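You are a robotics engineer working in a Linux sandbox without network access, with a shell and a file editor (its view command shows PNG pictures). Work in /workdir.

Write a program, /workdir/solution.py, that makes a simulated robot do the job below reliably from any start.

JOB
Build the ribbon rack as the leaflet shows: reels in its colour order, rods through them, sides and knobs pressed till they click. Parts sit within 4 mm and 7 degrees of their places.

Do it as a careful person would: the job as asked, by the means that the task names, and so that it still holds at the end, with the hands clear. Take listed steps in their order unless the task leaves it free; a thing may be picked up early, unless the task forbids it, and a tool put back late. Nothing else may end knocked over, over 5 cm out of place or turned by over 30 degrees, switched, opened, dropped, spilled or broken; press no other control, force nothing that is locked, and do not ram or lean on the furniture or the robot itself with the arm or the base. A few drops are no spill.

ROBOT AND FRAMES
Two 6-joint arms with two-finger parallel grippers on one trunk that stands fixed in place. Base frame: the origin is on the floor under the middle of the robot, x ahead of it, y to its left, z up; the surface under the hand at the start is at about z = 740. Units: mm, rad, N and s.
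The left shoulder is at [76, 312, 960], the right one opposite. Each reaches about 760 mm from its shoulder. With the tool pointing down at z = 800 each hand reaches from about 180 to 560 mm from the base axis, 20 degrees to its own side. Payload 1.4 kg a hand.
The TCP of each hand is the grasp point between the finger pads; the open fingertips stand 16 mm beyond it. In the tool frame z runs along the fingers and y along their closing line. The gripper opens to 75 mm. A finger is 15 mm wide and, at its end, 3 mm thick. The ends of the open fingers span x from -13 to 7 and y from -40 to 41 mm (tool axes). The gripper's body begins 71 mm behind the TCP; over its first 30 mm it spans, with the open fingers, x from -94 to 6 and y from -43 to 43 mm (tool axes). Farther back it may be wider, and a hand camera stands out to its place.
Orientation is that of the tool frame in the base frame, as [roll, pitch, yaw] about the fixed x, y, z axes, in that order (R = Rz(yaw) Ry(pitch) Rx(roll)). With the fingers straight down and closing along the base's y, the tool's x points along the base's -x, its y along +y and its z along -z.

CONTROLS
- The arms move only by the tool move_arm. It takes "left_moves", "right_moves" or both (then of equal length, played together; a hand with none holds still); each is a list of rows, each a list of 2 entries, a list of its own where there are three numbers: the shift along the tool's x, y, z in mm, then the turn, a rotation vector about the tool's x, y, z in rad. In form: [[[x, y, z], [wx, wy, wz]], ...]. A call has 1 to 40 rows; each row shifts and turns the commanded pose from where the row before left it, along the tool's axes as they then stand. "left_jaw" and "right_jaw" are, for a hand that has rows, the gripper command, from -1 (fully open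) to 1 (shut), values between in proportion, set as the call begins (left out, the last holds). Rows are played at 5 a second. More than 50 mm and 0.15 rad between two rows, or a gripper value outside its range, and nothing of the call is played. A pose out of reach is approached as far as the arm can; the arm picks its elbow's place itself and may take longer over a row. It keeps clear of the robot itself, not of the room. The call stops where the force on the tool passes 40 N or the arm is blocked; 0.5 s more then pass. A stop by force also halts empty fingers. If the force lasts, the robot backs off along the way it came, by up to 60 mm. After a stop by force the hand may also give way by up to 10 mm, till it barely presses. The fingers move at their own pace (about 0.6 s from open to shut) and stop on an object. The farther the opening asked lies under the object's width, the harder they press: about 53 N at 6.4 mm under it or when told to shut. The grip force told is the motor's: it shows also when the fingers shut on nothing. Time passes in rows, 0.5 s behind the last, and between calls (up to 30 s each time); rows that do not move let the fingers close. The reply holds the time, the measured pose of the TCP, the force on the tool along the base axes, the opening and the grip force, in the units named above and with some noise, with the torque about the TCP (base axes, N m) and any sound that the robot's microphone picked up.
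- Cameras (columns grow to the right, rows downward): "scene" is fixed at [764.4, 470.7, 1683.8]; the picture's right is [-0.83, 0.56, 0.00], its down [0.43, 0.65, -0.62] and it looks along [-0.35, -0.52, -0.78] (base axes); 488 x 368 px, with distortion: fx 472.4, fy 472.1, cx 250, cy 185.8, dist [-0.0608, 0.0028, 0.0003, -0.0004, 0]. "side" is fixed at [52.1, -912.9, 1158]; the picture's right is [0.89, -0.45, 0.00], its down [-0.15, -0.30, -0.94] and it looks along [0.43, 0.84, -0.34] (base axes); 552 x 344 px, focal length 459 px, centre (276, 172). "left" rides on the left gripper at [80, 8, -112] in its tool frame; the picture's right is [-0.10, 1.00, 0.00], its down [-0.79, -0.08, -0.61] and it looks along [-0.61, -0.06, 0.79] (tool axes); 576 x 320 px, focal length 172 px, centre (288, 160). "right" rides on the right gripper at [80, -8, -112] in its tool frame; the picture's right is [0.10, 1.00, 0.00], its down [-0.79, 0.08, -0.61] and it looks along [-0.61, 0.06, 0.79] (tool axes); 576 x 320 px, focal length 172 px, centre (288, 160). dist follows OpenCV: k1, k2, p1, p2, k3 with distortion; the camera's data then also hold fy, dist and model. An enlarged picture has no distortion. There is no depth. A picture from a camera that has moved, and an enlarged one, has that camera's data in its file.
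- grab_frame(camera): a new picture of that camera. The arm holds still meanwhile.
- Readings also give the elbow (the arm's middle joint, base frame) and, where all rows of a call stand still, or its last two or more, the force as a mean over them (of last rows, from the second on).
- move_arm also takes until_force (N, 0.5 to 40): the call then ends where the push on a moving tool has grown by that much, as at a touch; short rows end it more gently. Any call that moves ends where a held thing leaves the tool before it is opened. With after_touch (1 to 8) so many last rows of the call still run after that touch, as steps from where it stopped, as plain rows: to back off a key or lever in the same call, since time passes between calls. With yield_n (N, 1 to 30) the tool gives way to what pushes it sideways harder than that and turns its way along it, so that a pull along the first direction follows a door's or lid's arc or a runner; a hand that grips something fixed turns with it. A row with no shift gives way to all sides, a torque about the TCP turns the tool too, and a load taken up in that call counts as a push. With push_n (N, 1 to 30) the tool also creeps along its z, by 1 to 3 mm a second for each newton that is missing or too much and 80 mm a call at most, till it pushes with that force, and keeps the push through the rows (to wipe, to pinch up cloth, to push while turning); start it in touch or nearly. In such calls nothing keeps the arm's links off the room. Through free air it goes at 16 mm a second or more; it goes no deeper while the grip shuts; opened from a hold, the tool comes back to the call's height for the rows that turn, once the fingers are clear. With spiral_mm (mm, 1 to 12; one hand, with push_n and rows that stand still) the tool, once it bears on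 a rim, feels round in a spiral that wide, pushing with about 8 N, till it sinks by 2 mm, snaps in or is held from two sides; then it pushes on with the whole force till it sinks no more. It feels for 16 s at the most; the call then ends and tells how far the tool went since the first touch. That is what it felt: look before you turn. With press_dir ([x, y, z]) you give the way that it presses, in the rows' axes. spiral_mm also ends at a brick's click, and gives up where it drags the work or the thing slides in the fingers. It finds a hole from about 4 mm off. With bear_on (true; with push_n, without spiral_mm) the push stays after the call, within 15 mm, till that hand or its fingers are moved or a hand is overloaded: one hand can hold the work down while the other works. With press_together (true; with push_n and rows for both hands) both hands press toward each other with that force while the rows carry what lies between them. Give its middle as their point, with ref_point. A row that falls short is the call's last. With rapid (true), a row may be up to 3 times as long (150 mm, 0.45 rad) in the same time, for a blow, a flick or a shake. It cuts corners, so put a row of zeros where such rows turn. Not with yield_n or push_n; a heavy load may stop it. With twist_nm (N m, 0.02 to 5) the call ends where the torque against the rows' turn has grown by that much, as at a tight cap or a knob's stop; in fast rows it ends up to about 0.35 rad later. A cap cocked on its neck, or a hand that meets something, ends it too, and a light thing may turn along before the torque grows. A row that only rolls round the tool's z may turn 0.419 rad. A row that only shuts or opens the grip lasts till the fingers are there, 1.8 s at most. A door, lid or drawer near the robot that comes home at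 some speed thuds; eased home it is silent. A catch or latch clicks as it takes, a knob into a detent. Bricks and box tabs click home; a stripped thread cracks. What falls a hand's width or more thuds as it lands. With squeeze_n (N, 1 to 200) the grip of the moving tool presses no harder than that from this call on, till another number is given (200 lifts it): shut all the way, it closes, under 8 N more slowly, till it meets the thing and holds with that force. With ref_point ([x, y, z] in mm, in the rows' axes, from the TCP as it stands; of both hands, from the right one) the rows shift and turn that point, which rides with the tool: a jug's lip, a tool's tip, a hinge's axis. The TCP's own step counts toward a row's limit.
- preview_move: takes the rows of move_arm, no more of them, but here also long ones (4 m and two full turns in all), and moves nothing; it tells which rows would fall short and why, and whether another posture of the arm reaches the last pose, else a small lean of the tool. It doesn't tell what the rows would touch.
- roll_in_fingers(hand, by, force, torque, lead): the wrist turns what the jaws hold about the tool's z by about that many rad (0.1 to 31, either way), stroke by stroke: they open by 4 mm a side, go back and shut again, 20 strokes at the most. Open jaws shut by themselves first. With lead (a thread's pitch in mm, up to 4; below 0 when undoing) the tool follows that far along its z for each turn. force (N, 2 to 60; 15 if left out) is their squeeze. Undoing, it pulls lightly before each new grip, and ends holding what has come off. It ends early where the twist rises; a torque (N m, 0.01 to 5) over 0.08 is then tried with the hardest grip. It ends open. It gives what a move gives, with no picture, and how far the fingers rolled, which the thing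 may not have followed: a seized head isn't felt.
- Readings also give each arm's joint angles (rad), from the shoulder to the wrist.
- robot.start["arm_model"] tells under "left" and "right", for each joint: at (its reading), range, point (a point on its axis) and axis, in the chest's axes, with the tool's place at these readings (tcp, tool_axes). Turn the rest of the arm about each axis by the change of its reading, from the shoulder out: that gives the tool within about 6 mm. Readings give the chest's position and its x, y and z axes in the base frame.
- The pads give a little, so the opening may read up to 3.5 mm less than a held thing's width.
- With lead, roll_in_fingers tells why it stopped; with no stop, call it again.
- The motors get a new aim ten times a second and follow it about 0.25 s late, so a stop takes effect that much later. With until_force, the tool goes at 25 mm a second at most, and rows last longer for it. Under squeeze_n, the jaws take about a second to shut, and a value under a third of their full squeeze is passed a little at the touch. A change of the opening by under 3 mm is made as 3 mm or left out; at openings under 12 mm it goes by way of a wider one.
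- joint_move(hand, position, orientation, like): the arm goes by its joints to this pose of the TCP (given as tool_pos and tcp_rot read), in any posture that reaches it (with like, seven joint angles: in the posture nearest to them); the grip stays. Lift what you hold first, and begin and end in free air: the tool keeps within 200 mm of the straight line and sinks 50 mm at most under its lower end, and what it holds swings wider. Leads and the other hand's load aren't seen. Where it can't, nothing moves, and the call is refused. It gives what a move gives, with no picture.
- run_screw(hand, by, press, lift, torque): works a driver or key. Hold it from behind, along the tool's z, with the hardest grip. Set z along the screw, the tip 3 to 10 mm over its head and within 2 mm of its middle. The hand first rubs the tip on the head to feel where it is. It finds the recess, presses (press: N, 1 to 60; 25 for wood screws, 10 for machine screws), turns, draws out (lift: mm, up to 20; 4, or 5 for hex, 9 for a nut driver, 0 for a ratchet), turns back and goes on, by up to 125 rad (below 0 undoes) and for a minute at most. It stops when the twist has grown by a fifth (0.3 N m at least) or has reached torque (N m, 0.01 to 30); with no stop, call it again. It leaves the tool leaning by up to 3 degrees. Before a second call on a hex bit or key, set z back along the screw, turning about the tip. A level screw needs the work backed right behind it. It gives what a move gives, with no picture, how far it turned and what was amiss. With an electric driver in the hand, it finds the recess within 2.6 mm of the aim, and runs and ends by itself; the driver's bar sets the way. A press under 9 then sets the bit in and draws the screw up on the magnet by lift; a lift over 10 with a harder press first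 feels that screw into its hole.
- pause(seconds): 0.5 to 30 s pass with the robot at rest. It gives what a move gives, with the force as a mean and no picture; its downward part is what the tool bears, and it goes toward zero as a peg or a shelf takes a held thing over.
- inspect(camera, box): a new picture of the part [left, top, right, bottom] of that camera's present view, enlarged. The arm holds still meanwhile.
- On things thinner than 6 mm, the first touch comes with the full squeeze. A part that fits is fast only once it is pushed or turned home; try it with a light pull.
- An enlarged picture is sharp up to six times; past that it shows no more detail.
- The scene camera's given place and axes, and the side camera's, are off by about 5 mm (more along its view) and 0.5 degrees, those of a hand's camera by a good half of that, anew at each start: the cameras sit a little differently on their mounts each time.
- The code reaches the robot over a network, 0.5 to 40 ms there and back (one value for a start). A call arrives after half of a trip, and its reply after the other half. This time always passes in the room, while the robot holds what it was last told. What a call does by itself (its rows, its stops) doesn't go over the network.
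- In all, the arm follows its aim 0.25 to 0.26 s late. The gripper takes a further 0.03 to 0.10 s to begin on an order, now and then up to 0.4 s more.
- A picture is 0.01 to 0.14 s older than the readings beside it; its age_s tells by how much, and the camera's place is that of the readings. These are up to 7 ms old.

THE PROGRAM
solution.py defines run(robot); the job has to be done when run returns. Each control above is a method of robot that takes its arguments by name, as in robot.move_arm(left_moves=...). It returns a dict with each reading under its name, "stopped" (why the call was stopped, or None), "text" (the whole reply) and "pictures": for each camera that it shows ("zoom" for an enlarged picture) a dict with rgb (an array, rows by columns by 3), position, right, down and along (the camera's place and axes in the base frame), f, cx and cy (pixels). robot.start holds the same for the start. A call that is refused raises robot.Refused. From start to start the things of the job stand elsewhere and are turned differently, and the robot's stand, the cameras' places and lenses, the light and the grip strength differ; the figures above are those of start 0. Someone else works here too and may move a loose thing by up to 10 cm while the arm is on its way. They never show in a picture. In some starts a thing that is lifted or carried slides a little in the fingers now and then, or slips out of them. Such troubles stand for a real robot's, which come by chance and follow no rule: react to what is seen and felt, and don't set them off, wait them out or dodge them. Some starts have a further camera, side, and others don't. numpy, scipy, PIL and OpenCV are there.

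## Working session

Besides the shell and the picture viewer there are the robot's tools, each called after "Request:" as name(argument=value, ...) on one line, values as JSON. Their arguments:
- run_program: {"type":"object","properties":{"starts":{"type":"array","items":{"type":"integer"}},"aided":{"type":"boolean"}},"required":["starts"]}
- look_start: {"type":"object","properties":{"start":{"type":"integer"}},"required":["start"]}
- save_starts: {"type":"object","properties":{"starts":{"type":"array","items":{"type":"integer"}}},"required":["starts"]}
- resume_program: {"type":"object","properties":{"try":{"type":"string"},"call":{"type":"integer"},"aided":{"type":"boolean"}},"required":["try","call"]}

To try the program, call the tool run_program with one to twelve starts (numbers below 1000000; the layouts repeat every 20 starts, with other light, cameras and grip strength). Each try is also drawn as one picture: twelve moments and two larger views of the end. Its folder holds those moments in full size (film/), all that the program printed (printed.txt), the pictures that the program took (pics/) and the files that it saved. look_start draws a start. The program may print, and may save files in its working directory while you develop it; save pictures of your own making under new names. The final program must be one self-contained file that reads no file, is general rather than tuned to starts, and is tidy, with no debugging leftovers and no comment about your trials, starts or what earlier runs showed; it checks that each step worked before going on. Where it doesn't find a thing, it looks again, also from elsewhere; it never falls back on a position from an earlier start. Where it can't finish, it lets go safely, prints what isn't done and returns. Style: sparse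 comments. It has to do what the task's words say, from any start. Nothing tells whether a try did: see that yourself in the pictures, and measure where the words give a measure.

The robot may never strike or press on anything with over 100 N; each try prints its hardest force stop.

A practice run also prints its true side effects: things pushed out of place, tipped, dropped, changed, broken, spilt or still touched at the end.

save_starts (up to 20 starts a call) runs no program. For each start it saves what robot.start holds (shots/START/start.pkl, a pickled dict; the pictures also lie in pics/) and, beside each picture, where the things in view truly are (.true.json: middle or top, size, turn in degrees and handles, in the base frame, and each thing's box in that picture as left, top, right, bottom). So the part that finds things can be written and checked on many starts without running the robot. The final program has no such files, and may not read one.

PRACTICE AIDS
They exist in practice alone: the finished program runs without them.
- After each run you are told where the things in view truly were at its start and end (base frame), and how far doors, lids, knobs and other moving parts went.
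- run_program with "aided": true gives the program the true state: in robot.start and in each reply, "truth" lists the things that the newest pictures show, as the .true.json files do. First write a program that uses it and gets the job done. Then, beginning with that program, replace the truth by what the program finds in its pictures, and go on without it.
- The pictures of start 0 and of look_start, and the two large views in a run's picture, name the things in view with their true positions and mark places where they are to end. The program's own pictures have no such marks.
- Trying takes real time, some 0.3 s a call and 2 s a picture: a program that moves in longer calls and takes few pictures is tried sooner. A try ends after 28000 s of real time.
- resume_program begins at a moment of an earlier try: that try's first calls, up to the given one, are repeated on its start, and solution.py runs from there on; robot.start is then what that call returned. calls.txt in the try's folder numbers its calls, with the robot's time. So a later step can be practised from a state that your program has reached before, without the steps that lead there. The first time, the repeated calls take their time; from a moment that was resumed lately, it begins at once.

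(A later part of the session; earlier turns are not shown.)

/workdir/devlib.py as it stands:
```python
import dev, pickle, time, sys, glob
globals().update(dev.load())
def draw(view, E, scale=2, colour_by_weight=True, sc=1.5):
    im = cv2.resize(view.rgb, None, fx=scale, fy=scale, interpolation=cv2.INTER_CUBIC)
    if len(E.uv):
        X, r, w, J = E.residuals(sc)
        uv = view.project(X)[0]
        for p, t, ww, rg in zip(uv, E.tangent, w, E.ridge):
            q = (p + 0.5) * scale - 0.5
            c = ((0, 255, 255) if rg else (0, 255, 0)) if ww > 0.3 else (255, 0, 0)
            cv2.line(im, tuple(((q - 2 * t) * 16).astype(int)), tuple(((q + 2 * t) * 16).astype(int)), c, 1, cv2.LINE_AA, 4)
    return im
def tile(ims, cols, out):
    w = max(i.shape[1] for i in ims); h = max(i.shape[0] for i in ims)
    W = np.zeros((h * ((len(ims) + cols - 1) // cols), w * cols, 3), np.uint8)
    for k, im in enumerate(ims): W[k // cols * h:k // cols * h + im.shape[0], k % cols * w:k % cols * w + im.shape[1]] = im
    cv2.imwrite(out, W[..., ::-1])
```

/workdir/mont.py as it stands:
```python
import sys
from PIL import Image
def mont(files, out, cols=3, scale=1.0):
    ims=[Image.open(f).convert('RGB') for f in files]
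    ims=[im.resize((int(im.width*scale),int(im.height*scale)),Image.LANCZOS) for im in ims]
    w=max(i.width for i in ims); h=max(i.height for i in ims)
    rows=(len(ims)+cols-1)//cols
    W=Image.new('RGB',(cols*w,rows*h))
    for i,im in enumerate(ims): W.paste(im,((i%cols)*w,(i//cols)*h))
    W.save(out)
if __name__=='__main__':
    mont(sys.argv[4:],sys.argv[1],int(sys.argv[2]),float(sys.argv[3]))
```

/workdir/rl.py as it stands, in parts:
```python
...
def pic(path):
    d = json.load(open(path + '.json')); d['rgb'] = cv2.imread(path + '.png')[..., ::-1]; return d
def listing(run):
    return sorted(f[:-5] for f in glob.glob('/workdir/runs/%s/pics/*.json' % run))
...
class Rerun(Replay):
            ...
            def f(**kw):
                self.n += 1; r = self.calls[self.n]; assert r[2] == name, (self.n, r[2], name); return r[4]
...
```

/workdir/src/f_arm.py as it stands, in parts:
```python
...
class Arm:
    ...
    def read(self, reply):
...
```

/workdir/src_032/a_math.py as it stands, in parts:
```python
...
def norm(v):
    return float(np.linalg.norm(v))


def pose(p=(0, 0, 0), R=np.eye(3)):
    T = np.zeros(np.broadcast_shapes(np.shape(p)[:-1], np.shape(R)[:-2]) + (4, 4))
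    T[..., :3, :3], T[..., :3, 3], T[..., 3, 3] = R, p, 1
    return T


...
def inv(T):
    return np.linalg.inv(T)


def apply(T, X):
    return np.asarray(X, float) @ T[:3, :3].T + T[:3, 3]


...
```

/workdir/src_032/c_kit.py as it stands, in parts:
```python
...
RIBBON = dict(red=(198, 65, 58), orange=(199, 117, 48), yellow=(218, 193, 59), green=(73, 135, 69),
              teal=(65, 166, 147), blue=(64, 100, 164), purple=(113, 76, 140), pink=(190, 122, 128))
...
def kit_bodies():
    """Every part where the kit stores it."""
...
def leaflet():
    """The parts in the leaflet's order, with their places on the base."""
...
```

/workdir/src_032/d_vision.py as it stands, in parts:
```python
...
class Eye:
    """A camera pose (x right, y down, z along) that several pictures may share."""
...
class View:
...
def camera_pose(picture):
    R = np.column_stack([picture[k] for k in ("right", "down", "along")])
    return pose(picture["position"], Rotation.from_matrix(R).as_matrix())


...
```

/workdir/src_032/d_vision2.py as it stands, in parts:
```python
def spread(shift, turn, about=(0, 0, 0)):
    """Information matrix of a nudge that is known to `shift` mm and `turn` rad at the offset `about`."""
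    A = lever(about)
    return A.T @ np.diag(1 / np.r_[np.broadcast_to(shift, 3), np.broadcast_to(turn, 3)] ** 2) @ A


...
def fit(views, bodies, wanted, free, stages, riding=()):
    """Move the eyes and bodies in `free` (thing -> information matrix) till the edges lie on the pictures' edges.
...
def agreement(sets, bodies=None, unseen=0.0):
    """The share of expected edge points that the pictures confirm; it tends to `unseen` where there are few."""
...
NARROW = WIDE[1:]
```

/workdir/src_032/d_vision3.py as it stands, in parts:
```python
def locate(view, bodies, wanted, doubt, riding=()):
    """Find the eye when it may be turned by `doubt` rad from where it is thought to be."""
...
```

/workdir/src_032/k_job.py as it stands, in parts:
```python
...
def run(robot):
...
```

View /workdir/runs/033_start119/film.png

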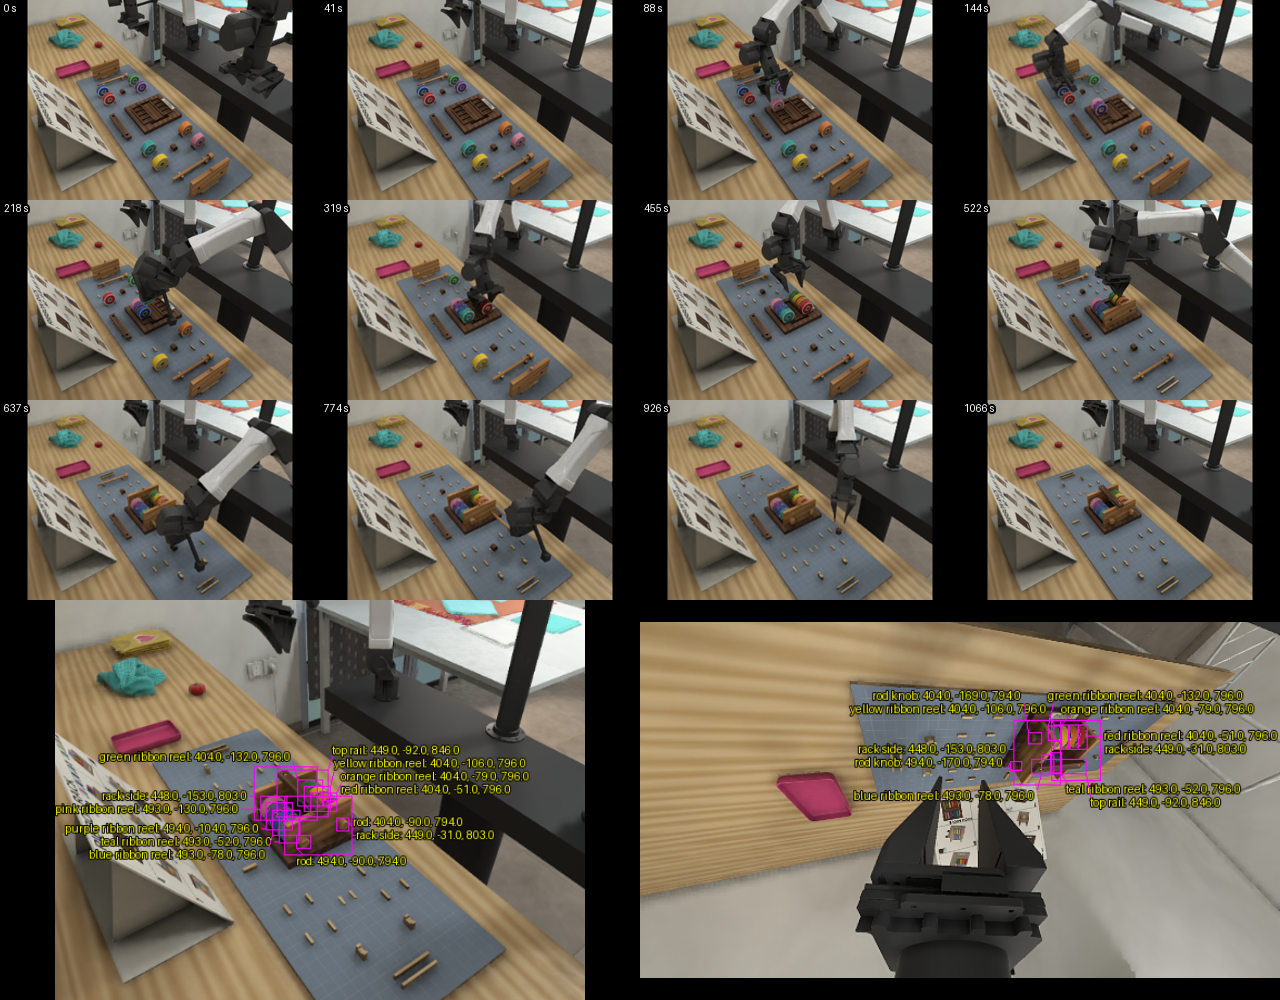

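```bash
cd /workdir; export OMP_NUM_THREADS=1 OPENBLAS_NUM_THREADS=1; cat > x35.py <<'E'
from rl import *
L = listing('033_start119'); L.sort(key=lambda f: int(f.split('/')[-1].split('_')[0])); print(len(L), [f.split('/')[-1] for f in L[-16:]])
import subprocess
subprocess.run(['python3', 'mont.py', 'v/b.png', '3', '1'] + [f + '.png' for f in L[-9:]])
E
python3 x35.py; python3 mont.py v/a.png 4 1 $(for d in runs/033_*; do ls $d/film/11_*.png; done)
```

```text
273 ['672_scene', '677_right', '679_zoom', '686_zoom', '688_left', '690_right', '691_zoom', '693_right', '694_zoom', '696_right', '697_zoom', '700_right', '701_zoom', '703_right', '704_zoom', '707_right']
```

View /workdir/v/a.png

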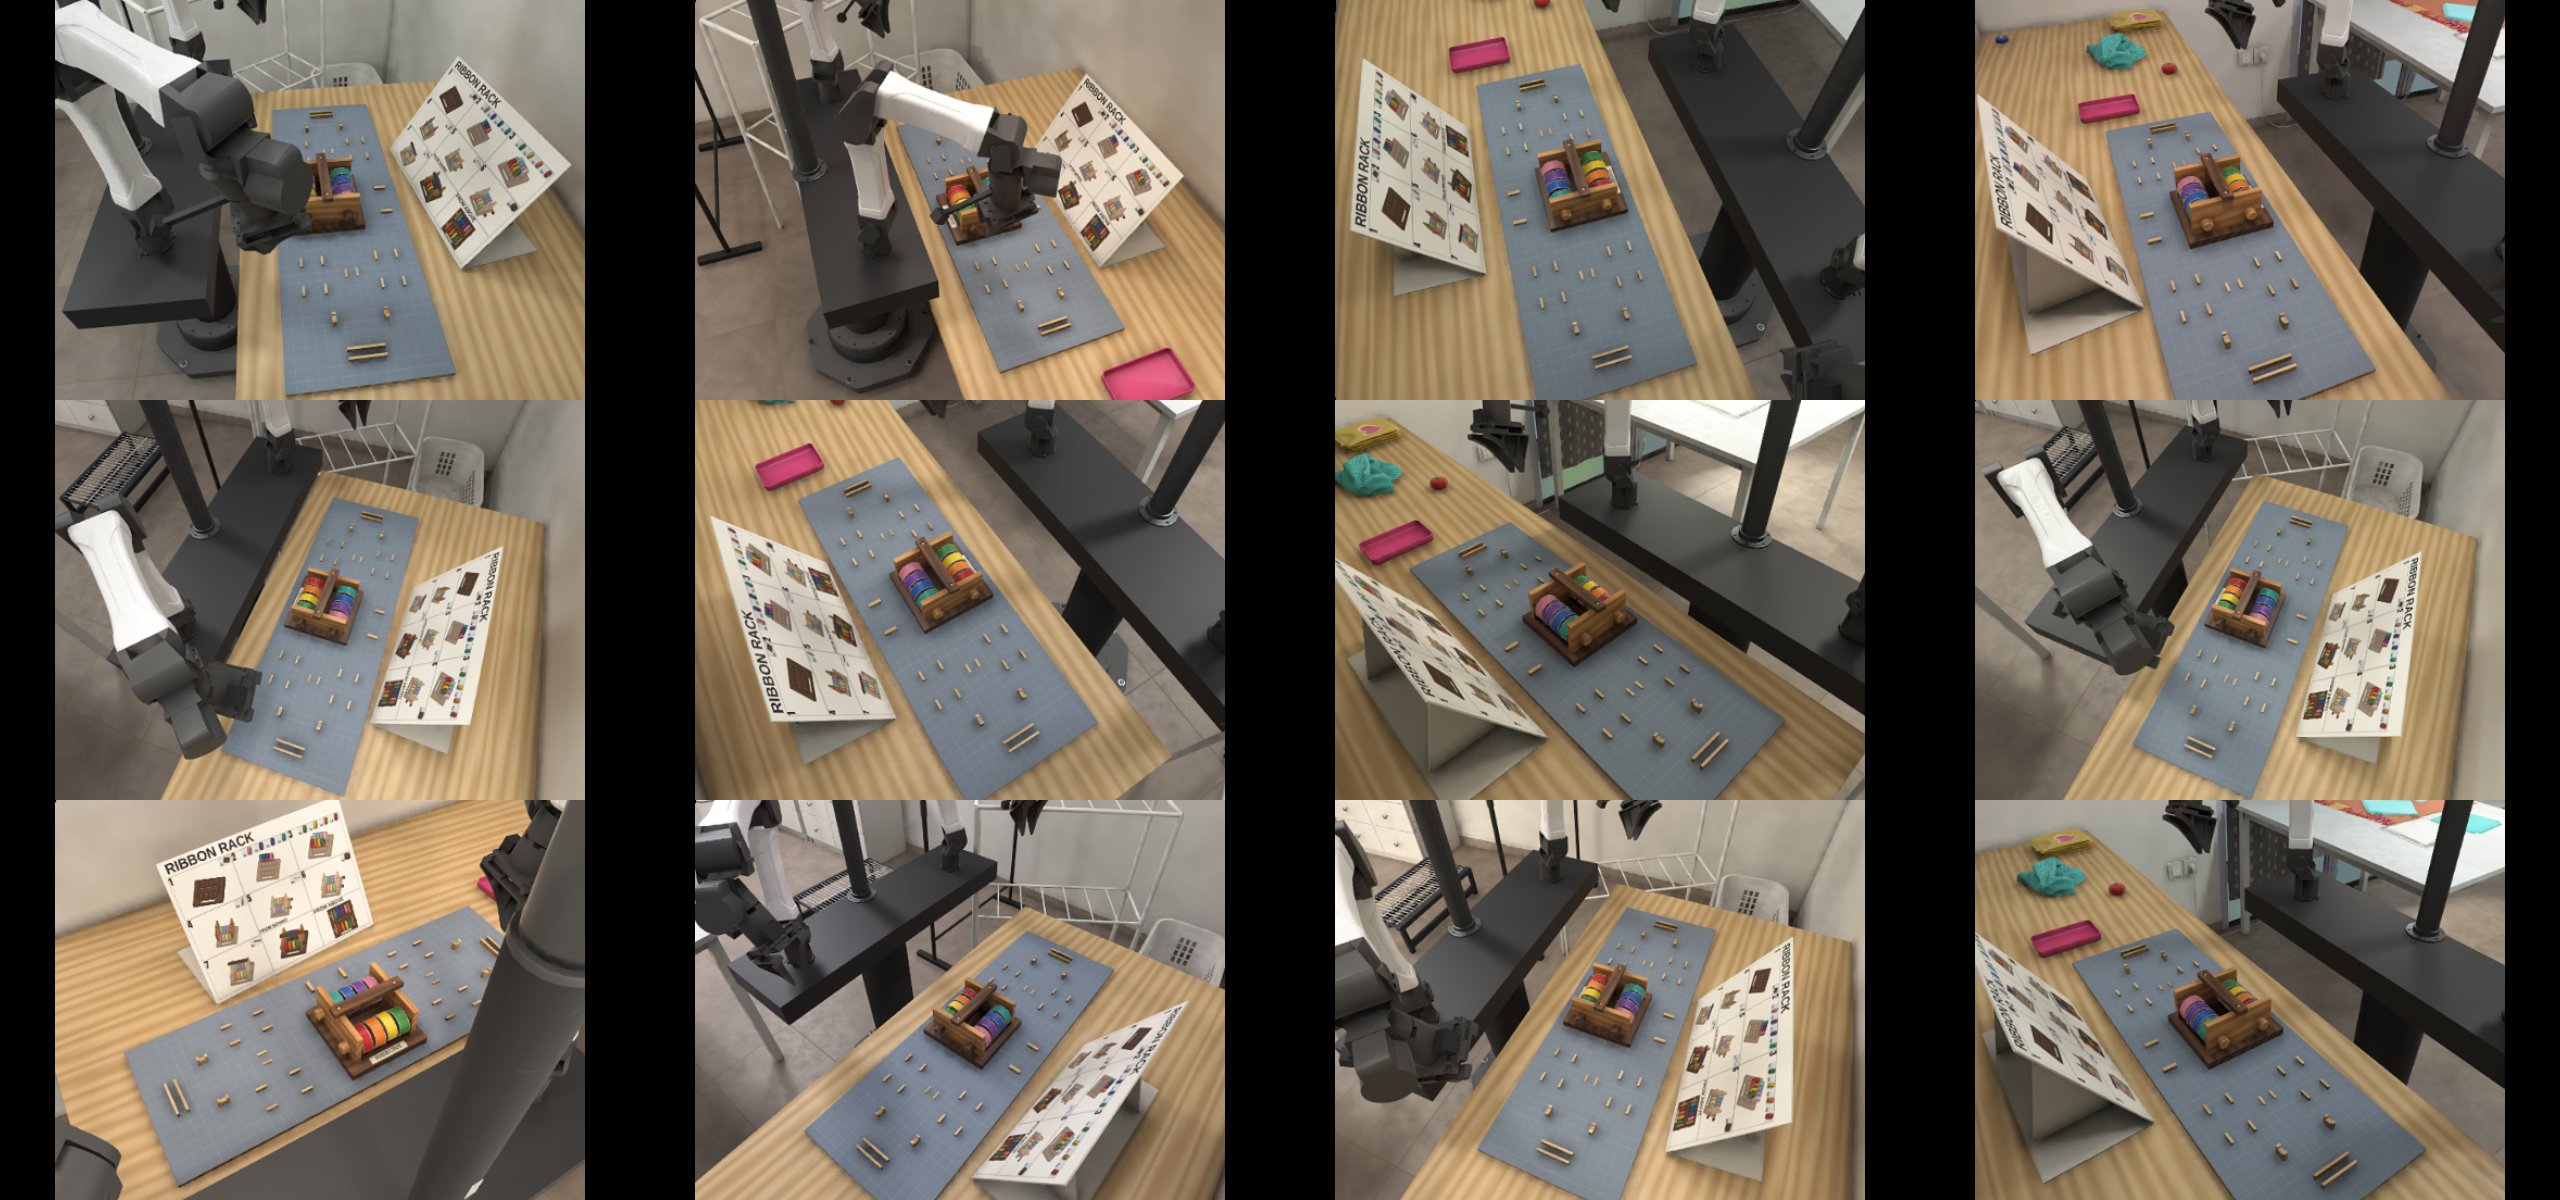

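View /workdir/v/b.png

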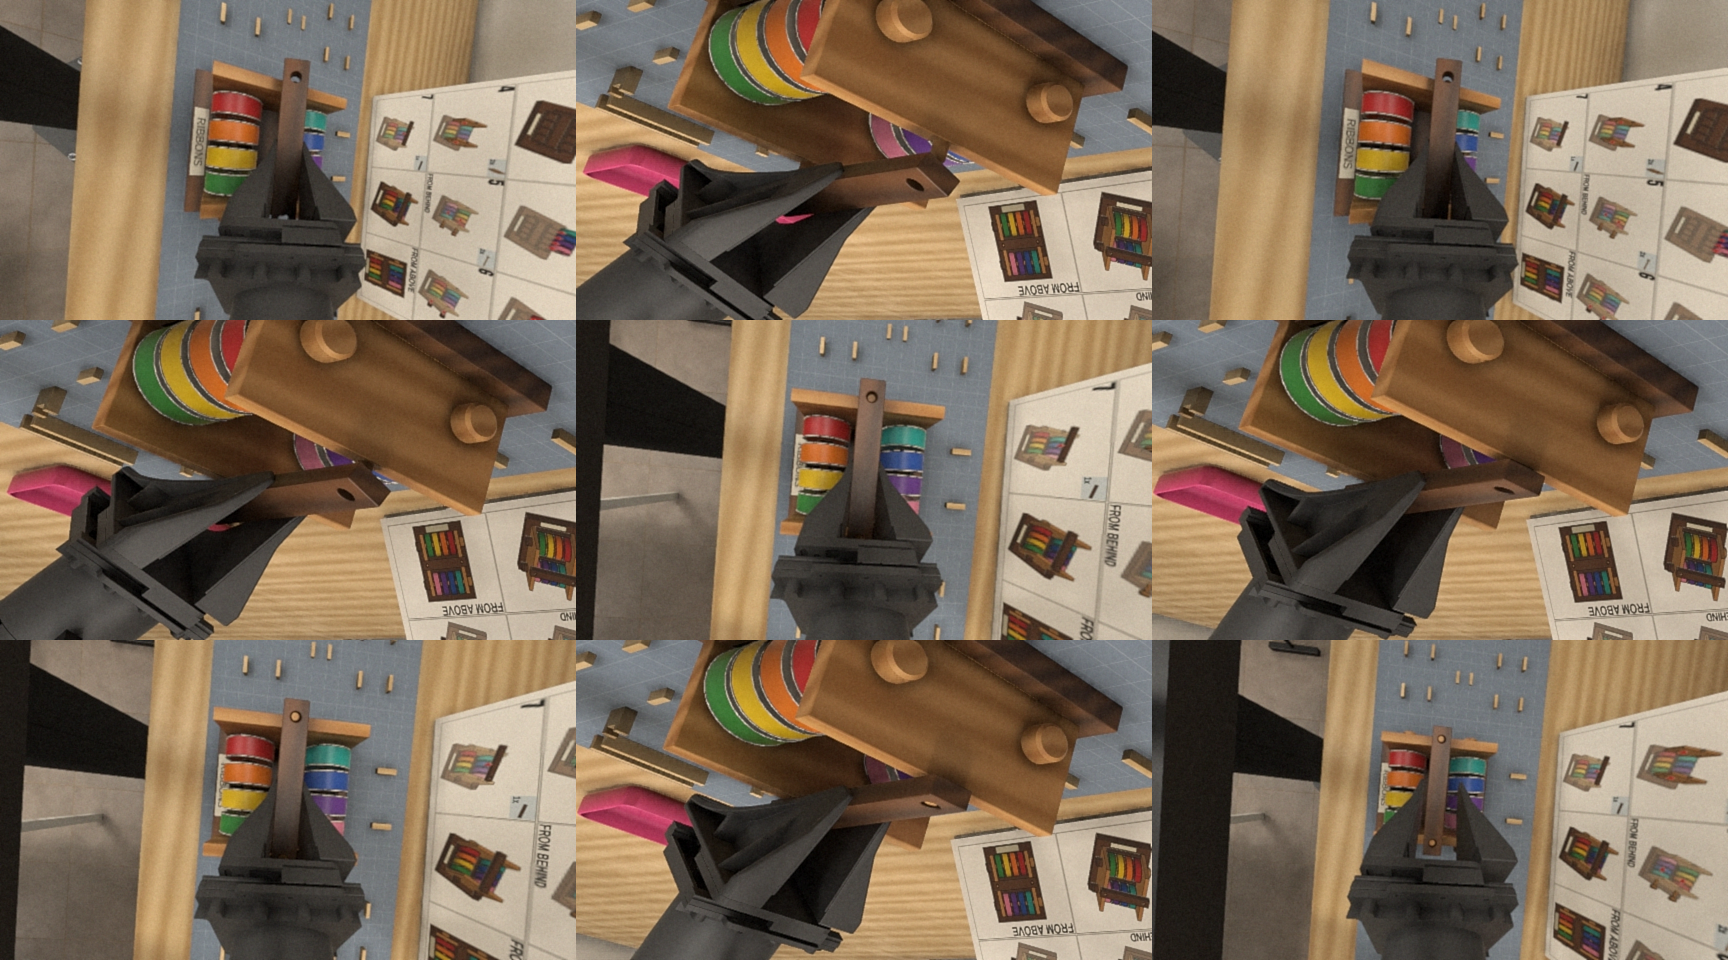

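```bash
cd /workdir; export OMP_NUM_THREADS=1 OPENBLAS_NUM_THREADS=1; cat > x36.py <<'E'
from rl import *
# true end places as reported: rod b, rod f, red, orange, yellow, green, teal, blue, purple, pink, rail, side l, knob b, side r, knob f
END = {
100: "444 -140 794 354 -140 794 354 -101 795 353 -128 796 353 -156 796 353 -181 796 444 -101 796 443 -128 796 443 -155 796 443 -181 796 399 -142 846 398 -80 803 444 -220 794 399 -202 803 354 -219 794 395 -141",
102: "393 -192 794 303 -191 794 303 -154 796 303 -179 796 303 -205 796 304 -232 796 393 -154 796 394 -179 796 394 -206 795 393 -232 796 349 -193 846 348 -132 803 394 -271 794 348 -254 803 303 -270 794 345 -193",
104: "494 -90 794 404 -90 794 404 -52 795 405 -79 795 404 -106 796 404 -132 796 493 -51 796 494 -78 796 493 -104 796 494 -132 796 449 -92 846 449 -31 803 494 -169 794 449 -153 803 404 -170 794 445 -92",
106: "493 -90 794 403 -90 794 402 -53 796 404 -79 796 402 -106 796 404 -131 795 492 -50 795 494 -77 796 493 -103 796 493 -131 796 447 -92 846 448 -30 803 494 -169 794 448 -152 803 404 -169 794 444 -91",
107: "395 -91 794 305 -90 794 305 -53 796 305 -78 796 305 -105 796 304 -132 796 395 -51 796 394 -79 796 394 -104 796 394 -132 796 350 -92 846 350 -31 803 394 -170 794 349 -153 803 305 -169 794 346 -92",
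108: "494 -140 794 404 -139 794 403 -102 796 404 -128 796 403 -154 795 403 -180 796 493 -100 795 494 -127 796 494 -153 796 494 -180 796 449 -141 846 448 -80 803 493 -219 794 448 -202 803 404 -219 794 445 -141",
111: "393 -140 794 304 -140 794 303 -103 796 303 -128 795 303 -156 796 303 -181 796 394 -101 796 394 -127 796 393 -154 796 393 -181 796 349 -142 846 348 -80 803 394 -219 794 349 -202 803 304 -219 794 345 -141",
113: "442 -139 794 352 -140 794 353 -102 796 352 -128 796 352 -154 795 352 -181 795 441 -101 796 443 -128 796 443 -155 796 443 -181 796 397 -142 846 397 -80 803 443 -219 794 398 -202 803 353 -219 794 394 -141",
114: "394 -190 794 303 -191 794 303 -151 796 303 -180 796 304 -206 796 303 -233 795 393 -153 796 394 -179 796 394 -206 796 393 -232 796 348 -192 846 348 -131 803 394 -270 794 349 -253 803 304 -270 794 345 -192",
117: "543 -140 794 454 -140 794 452 -101 795 453 -129 796 454 -154 795 454 -182 795 543 -101 796 544 -128 795 543 -154 796 544 -182 796 498 -141 846 498 -80 803 543 -219 794 498 -202 803 454 -219 794 494 -141",
118: "445 -41 794 354 -40 794 355 -2 796 354 -29 796 354 -55 796 354 -82 796 444 -1 796 444 -28 796 444 -55 796 445 -82 795 399 -42 846 399 19 803 444 -120 794 399 -103 803 353 -119 794 395.5 -42",
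119: "494 -90 794 404 -90 794 404 -51 796 404 -79 796 404 -106 796 404 -132 796 493 -52 796 493 -78 796 494 -104 796 493 -130 796 449 -92 846 449 -31 803 494 -170 794 448 -153 803 404 -169 794 445 -92"}
names = ["left rod", "right rod"] + [c + " reel" for c in RIBBON] + ["rail", "left side", "left knob", "right side", "right knob"]
B, P = kit_bodies(), leaflet()
for s, t in END.items():
    v = np.array(t.split(), float); o = np.r_[v[-2] + 3.5, v[-1], 750]
    d = [norm(p - o - apply(P[n], B[n].middle)) for n, p in zip(names, v[:-2].reshape(-1, 3))]
    print(s, 'worst %.1f mm (%s)' % (max(d), names[int(np.argmax(d))]))
for n, T in P.items(): B[n].T = T
kit = pose((448.5, -92, 750))
for f in ('700_right', '703_right', '707_right'):
    p = pic('runs/033_start119/pics/' + f); view = View(p, Eye(inv(kit) @ camera_pose(p))); bodies = list(B.values())
    sc = locate(view, bodies, bodies, 0.15); out = []
    for n in ('teal reel', 'blue reel', 'purple reel'):
        sets, _ = fit([view], bodies, [B[n]], {B[n]: spread(1, 0.15)}, NARROW)
        out.append('%s %.1f deg (%.2f)' % (n, np.degrees(np.arccos(abs(B[n].T[1, 1]))), agreement(sets))); B[n].T = P[n]
    print(f, '%.2f' % sc, out)
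E
python3 x36.py; python3 mont.py v/a.png 3 0.66 runs/033_start104/film.png runs/033_start114/film.png runs/033_start118/film.png; for s in 104 114 118 119; do echo $s; grep -n "pause" runs/033_start$s/calls.txt; done
```

```text
100 worst 2.4 mm (left knob)
102 worst 1.6 mm (right rod)
104 worst 1.6 mm (left rod)
106 worst 2.2 mm (left knob)
107 worst 1.6 mm (right rod)
108 worst 1.6 mm (right rod)
111 worst 2.0 mm (yellow reel)
113 worst 1.7 mm (teal reel)
114 worst 1.6 mm (left rod)
117 worst 2.2 mm (pink reel)
118 worst 1.6 mm (right knob)
119 worst 1.9 mm (pink reel)
700_right 0.50 ['teal reel 1.2 deg (0.54)', 'blue reel 1.8 deg (0.54)', 'purple reel 1.3 deg (0.53)']
703_right 0.52 ['teal reel 2.0 deg (0.48)', 'blue reel 3.0 deg (0.66)', 'purple reel 0.7 deg (0.61)']
707_right 0.51 ['teal reel 3.3 deg (0.49)', 'blue reel 3.2 deg (0.50)', 'purple reel 3.0 deg (0.30)']
104
45:45 75.5 s pause
56:56 84.7 s pause
114
568:568 955.6 s pause
118
172:172 296.4 s pause
188:188 317.2 s pause
262:262 453.6 s pause
613:613 990.5 s pause
119
119:119 214.0 s pause
279:279 489.8 s pause
```

View /workdir/v/a.png

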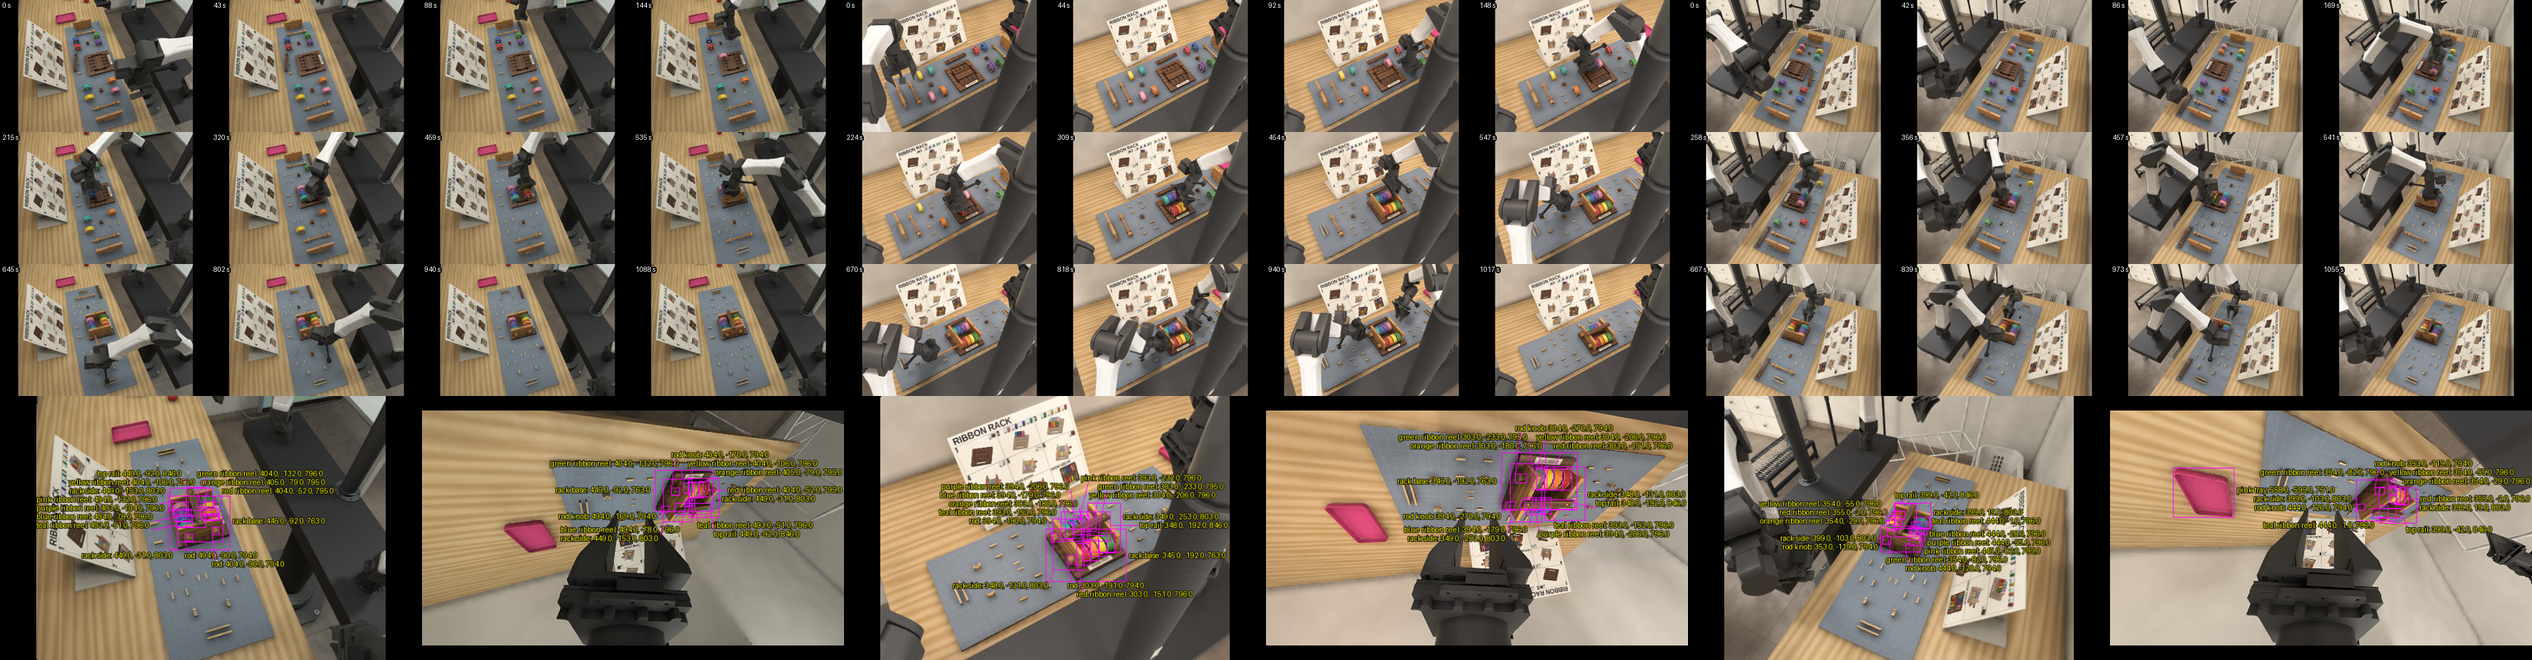

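```bash
cd /workdir; export OMP_NUM_THREADS=1; python3 - <<'E'
from rl import *
import subprocess
fs = []
for s, a, b in ((114, 560, 582), (118, 606, 626)):
    calls = open('runs/033_start%d/calls.txt' % s).read().split('\n'); print(s, [c for c in calls if c and a <= int(c.split()[0]) <= b])
    L = listing('033_start%d' % s); L.sort(key=lambda f: int(f.split('/')[-1].split('_')[0]))
    shots = [int(c.split()[0]) for c in calls if c.endswith(('inspect', 'grab_frame'))]; print(len(shots), len(L))
    p = {114: 568, 118: 613}[s]; k = sum(n > p for n in shots); print([f.split('/')[-1] for f in L[-k - 4:-k + 5]])
    fs += [f + '.png' for f in L[-k - 3:-k + 5]]
subprocess.run(['python3', 'mont.py', 'v/a.png', '4', '0.9'] + fs)
E
```

```text
114 ['560 936.8 s move_arm', '561 938.1 s move_arm', '562 940.0 s move_arm', '563 940.0 s grab_frame', '564 947.8 s move_arm', '565 948.9 s move_arm', '566 953.8 s move_arm', '567 953.8 s grab_frame', '568 955.6 s pause', '569 956.3 s joint_move', '570 957.1 s joint_move', '571 962.1 s move_arm', '572 962.1 s grab_frame', '573 962.2 s grab_frame', '574 962.3 s grab_frame', '575 962.4 s grab_frame', '576 962.5 s inspect', '577 962.6 s inspect', '578 962.6 s inspect', '579 964.5 s move_arm', '580 970.8 s move_arm', '581 970.9 s grab_frame', '582 972.4 s move_arm']
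241 245
['599_zoom', '601_zoom', '611_scene', '615_right', '620_scene', '621_scene', '622_left', '623_right', '624_zoom']
118 ['606 971.1 s move_arm', '607 973.1 s move_arm', '608 973.1 s grab_frame', '609 978.7 s move_arm', '610 979.9 s move_arm', '611 988.5 s move_arm', '612 988.5 s grab_frame', '613 990.5 s pause', '614 991.2 s joint_move', '615 992.0 s joint_move', '616 997.2 s move_arm', '617 997.2 s grab_frame', '618 997.4 s grab_frame', '619 997.5 s grab_frame', '620 997.6 s grab_frame', '621 997.8 s inspect', '622 997.8 s inspect', '623 997.9 s inspect', '624 999.4 s inspect', '625 999.4 s inspect', '626 999.5 s inspect']
274 278
['640_zoom', '642_zoom', '653_scene', '657_right', '662_scene', '663_scene', '664_left', '665_right', '666_zoom']
```

View /workdir/v/a.png

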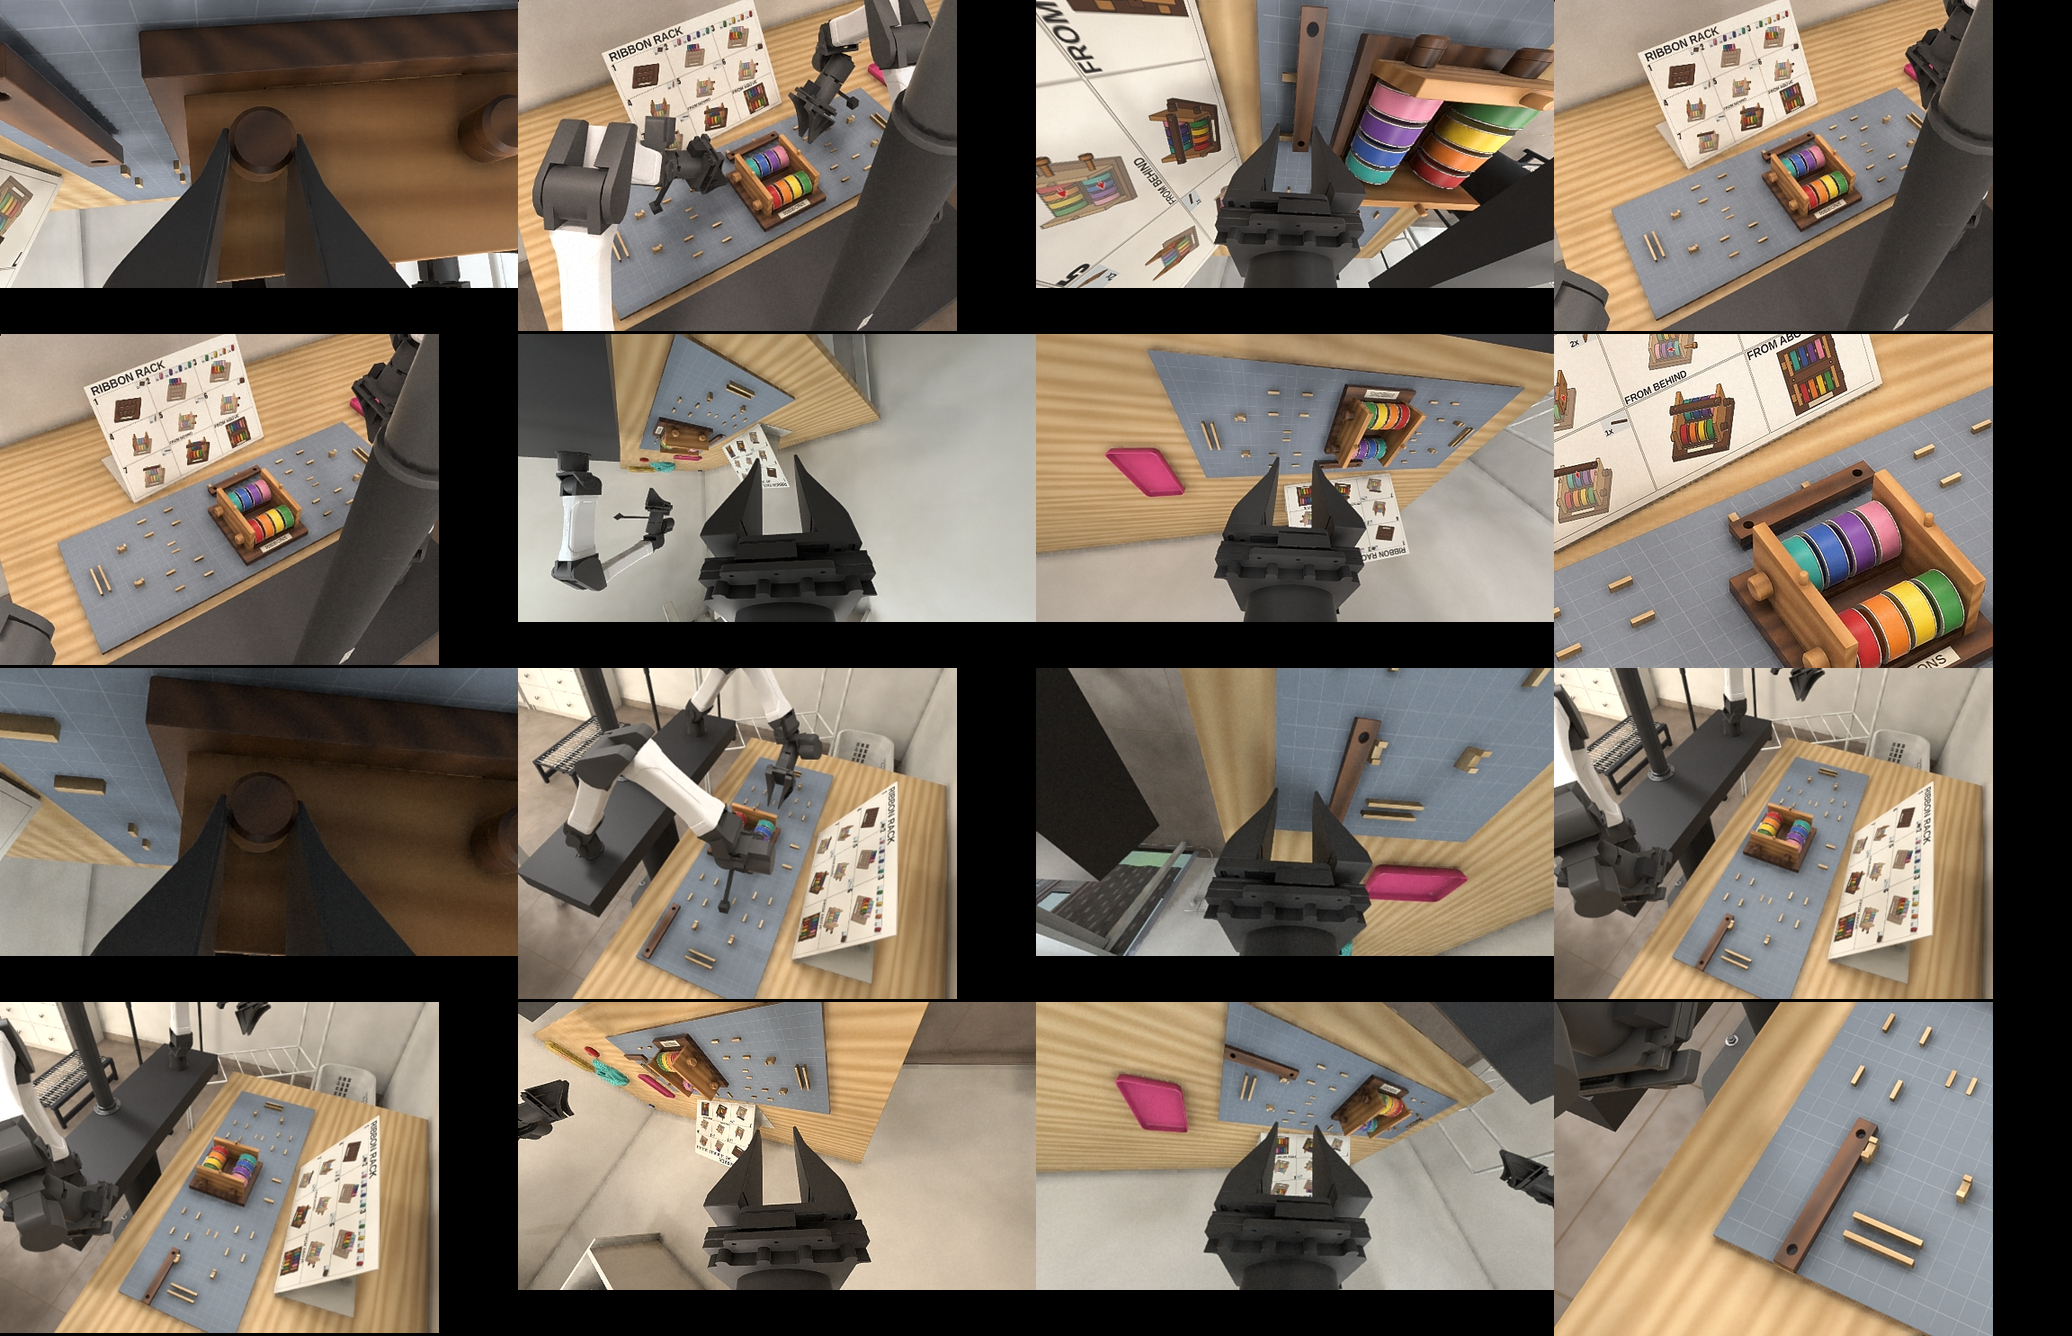

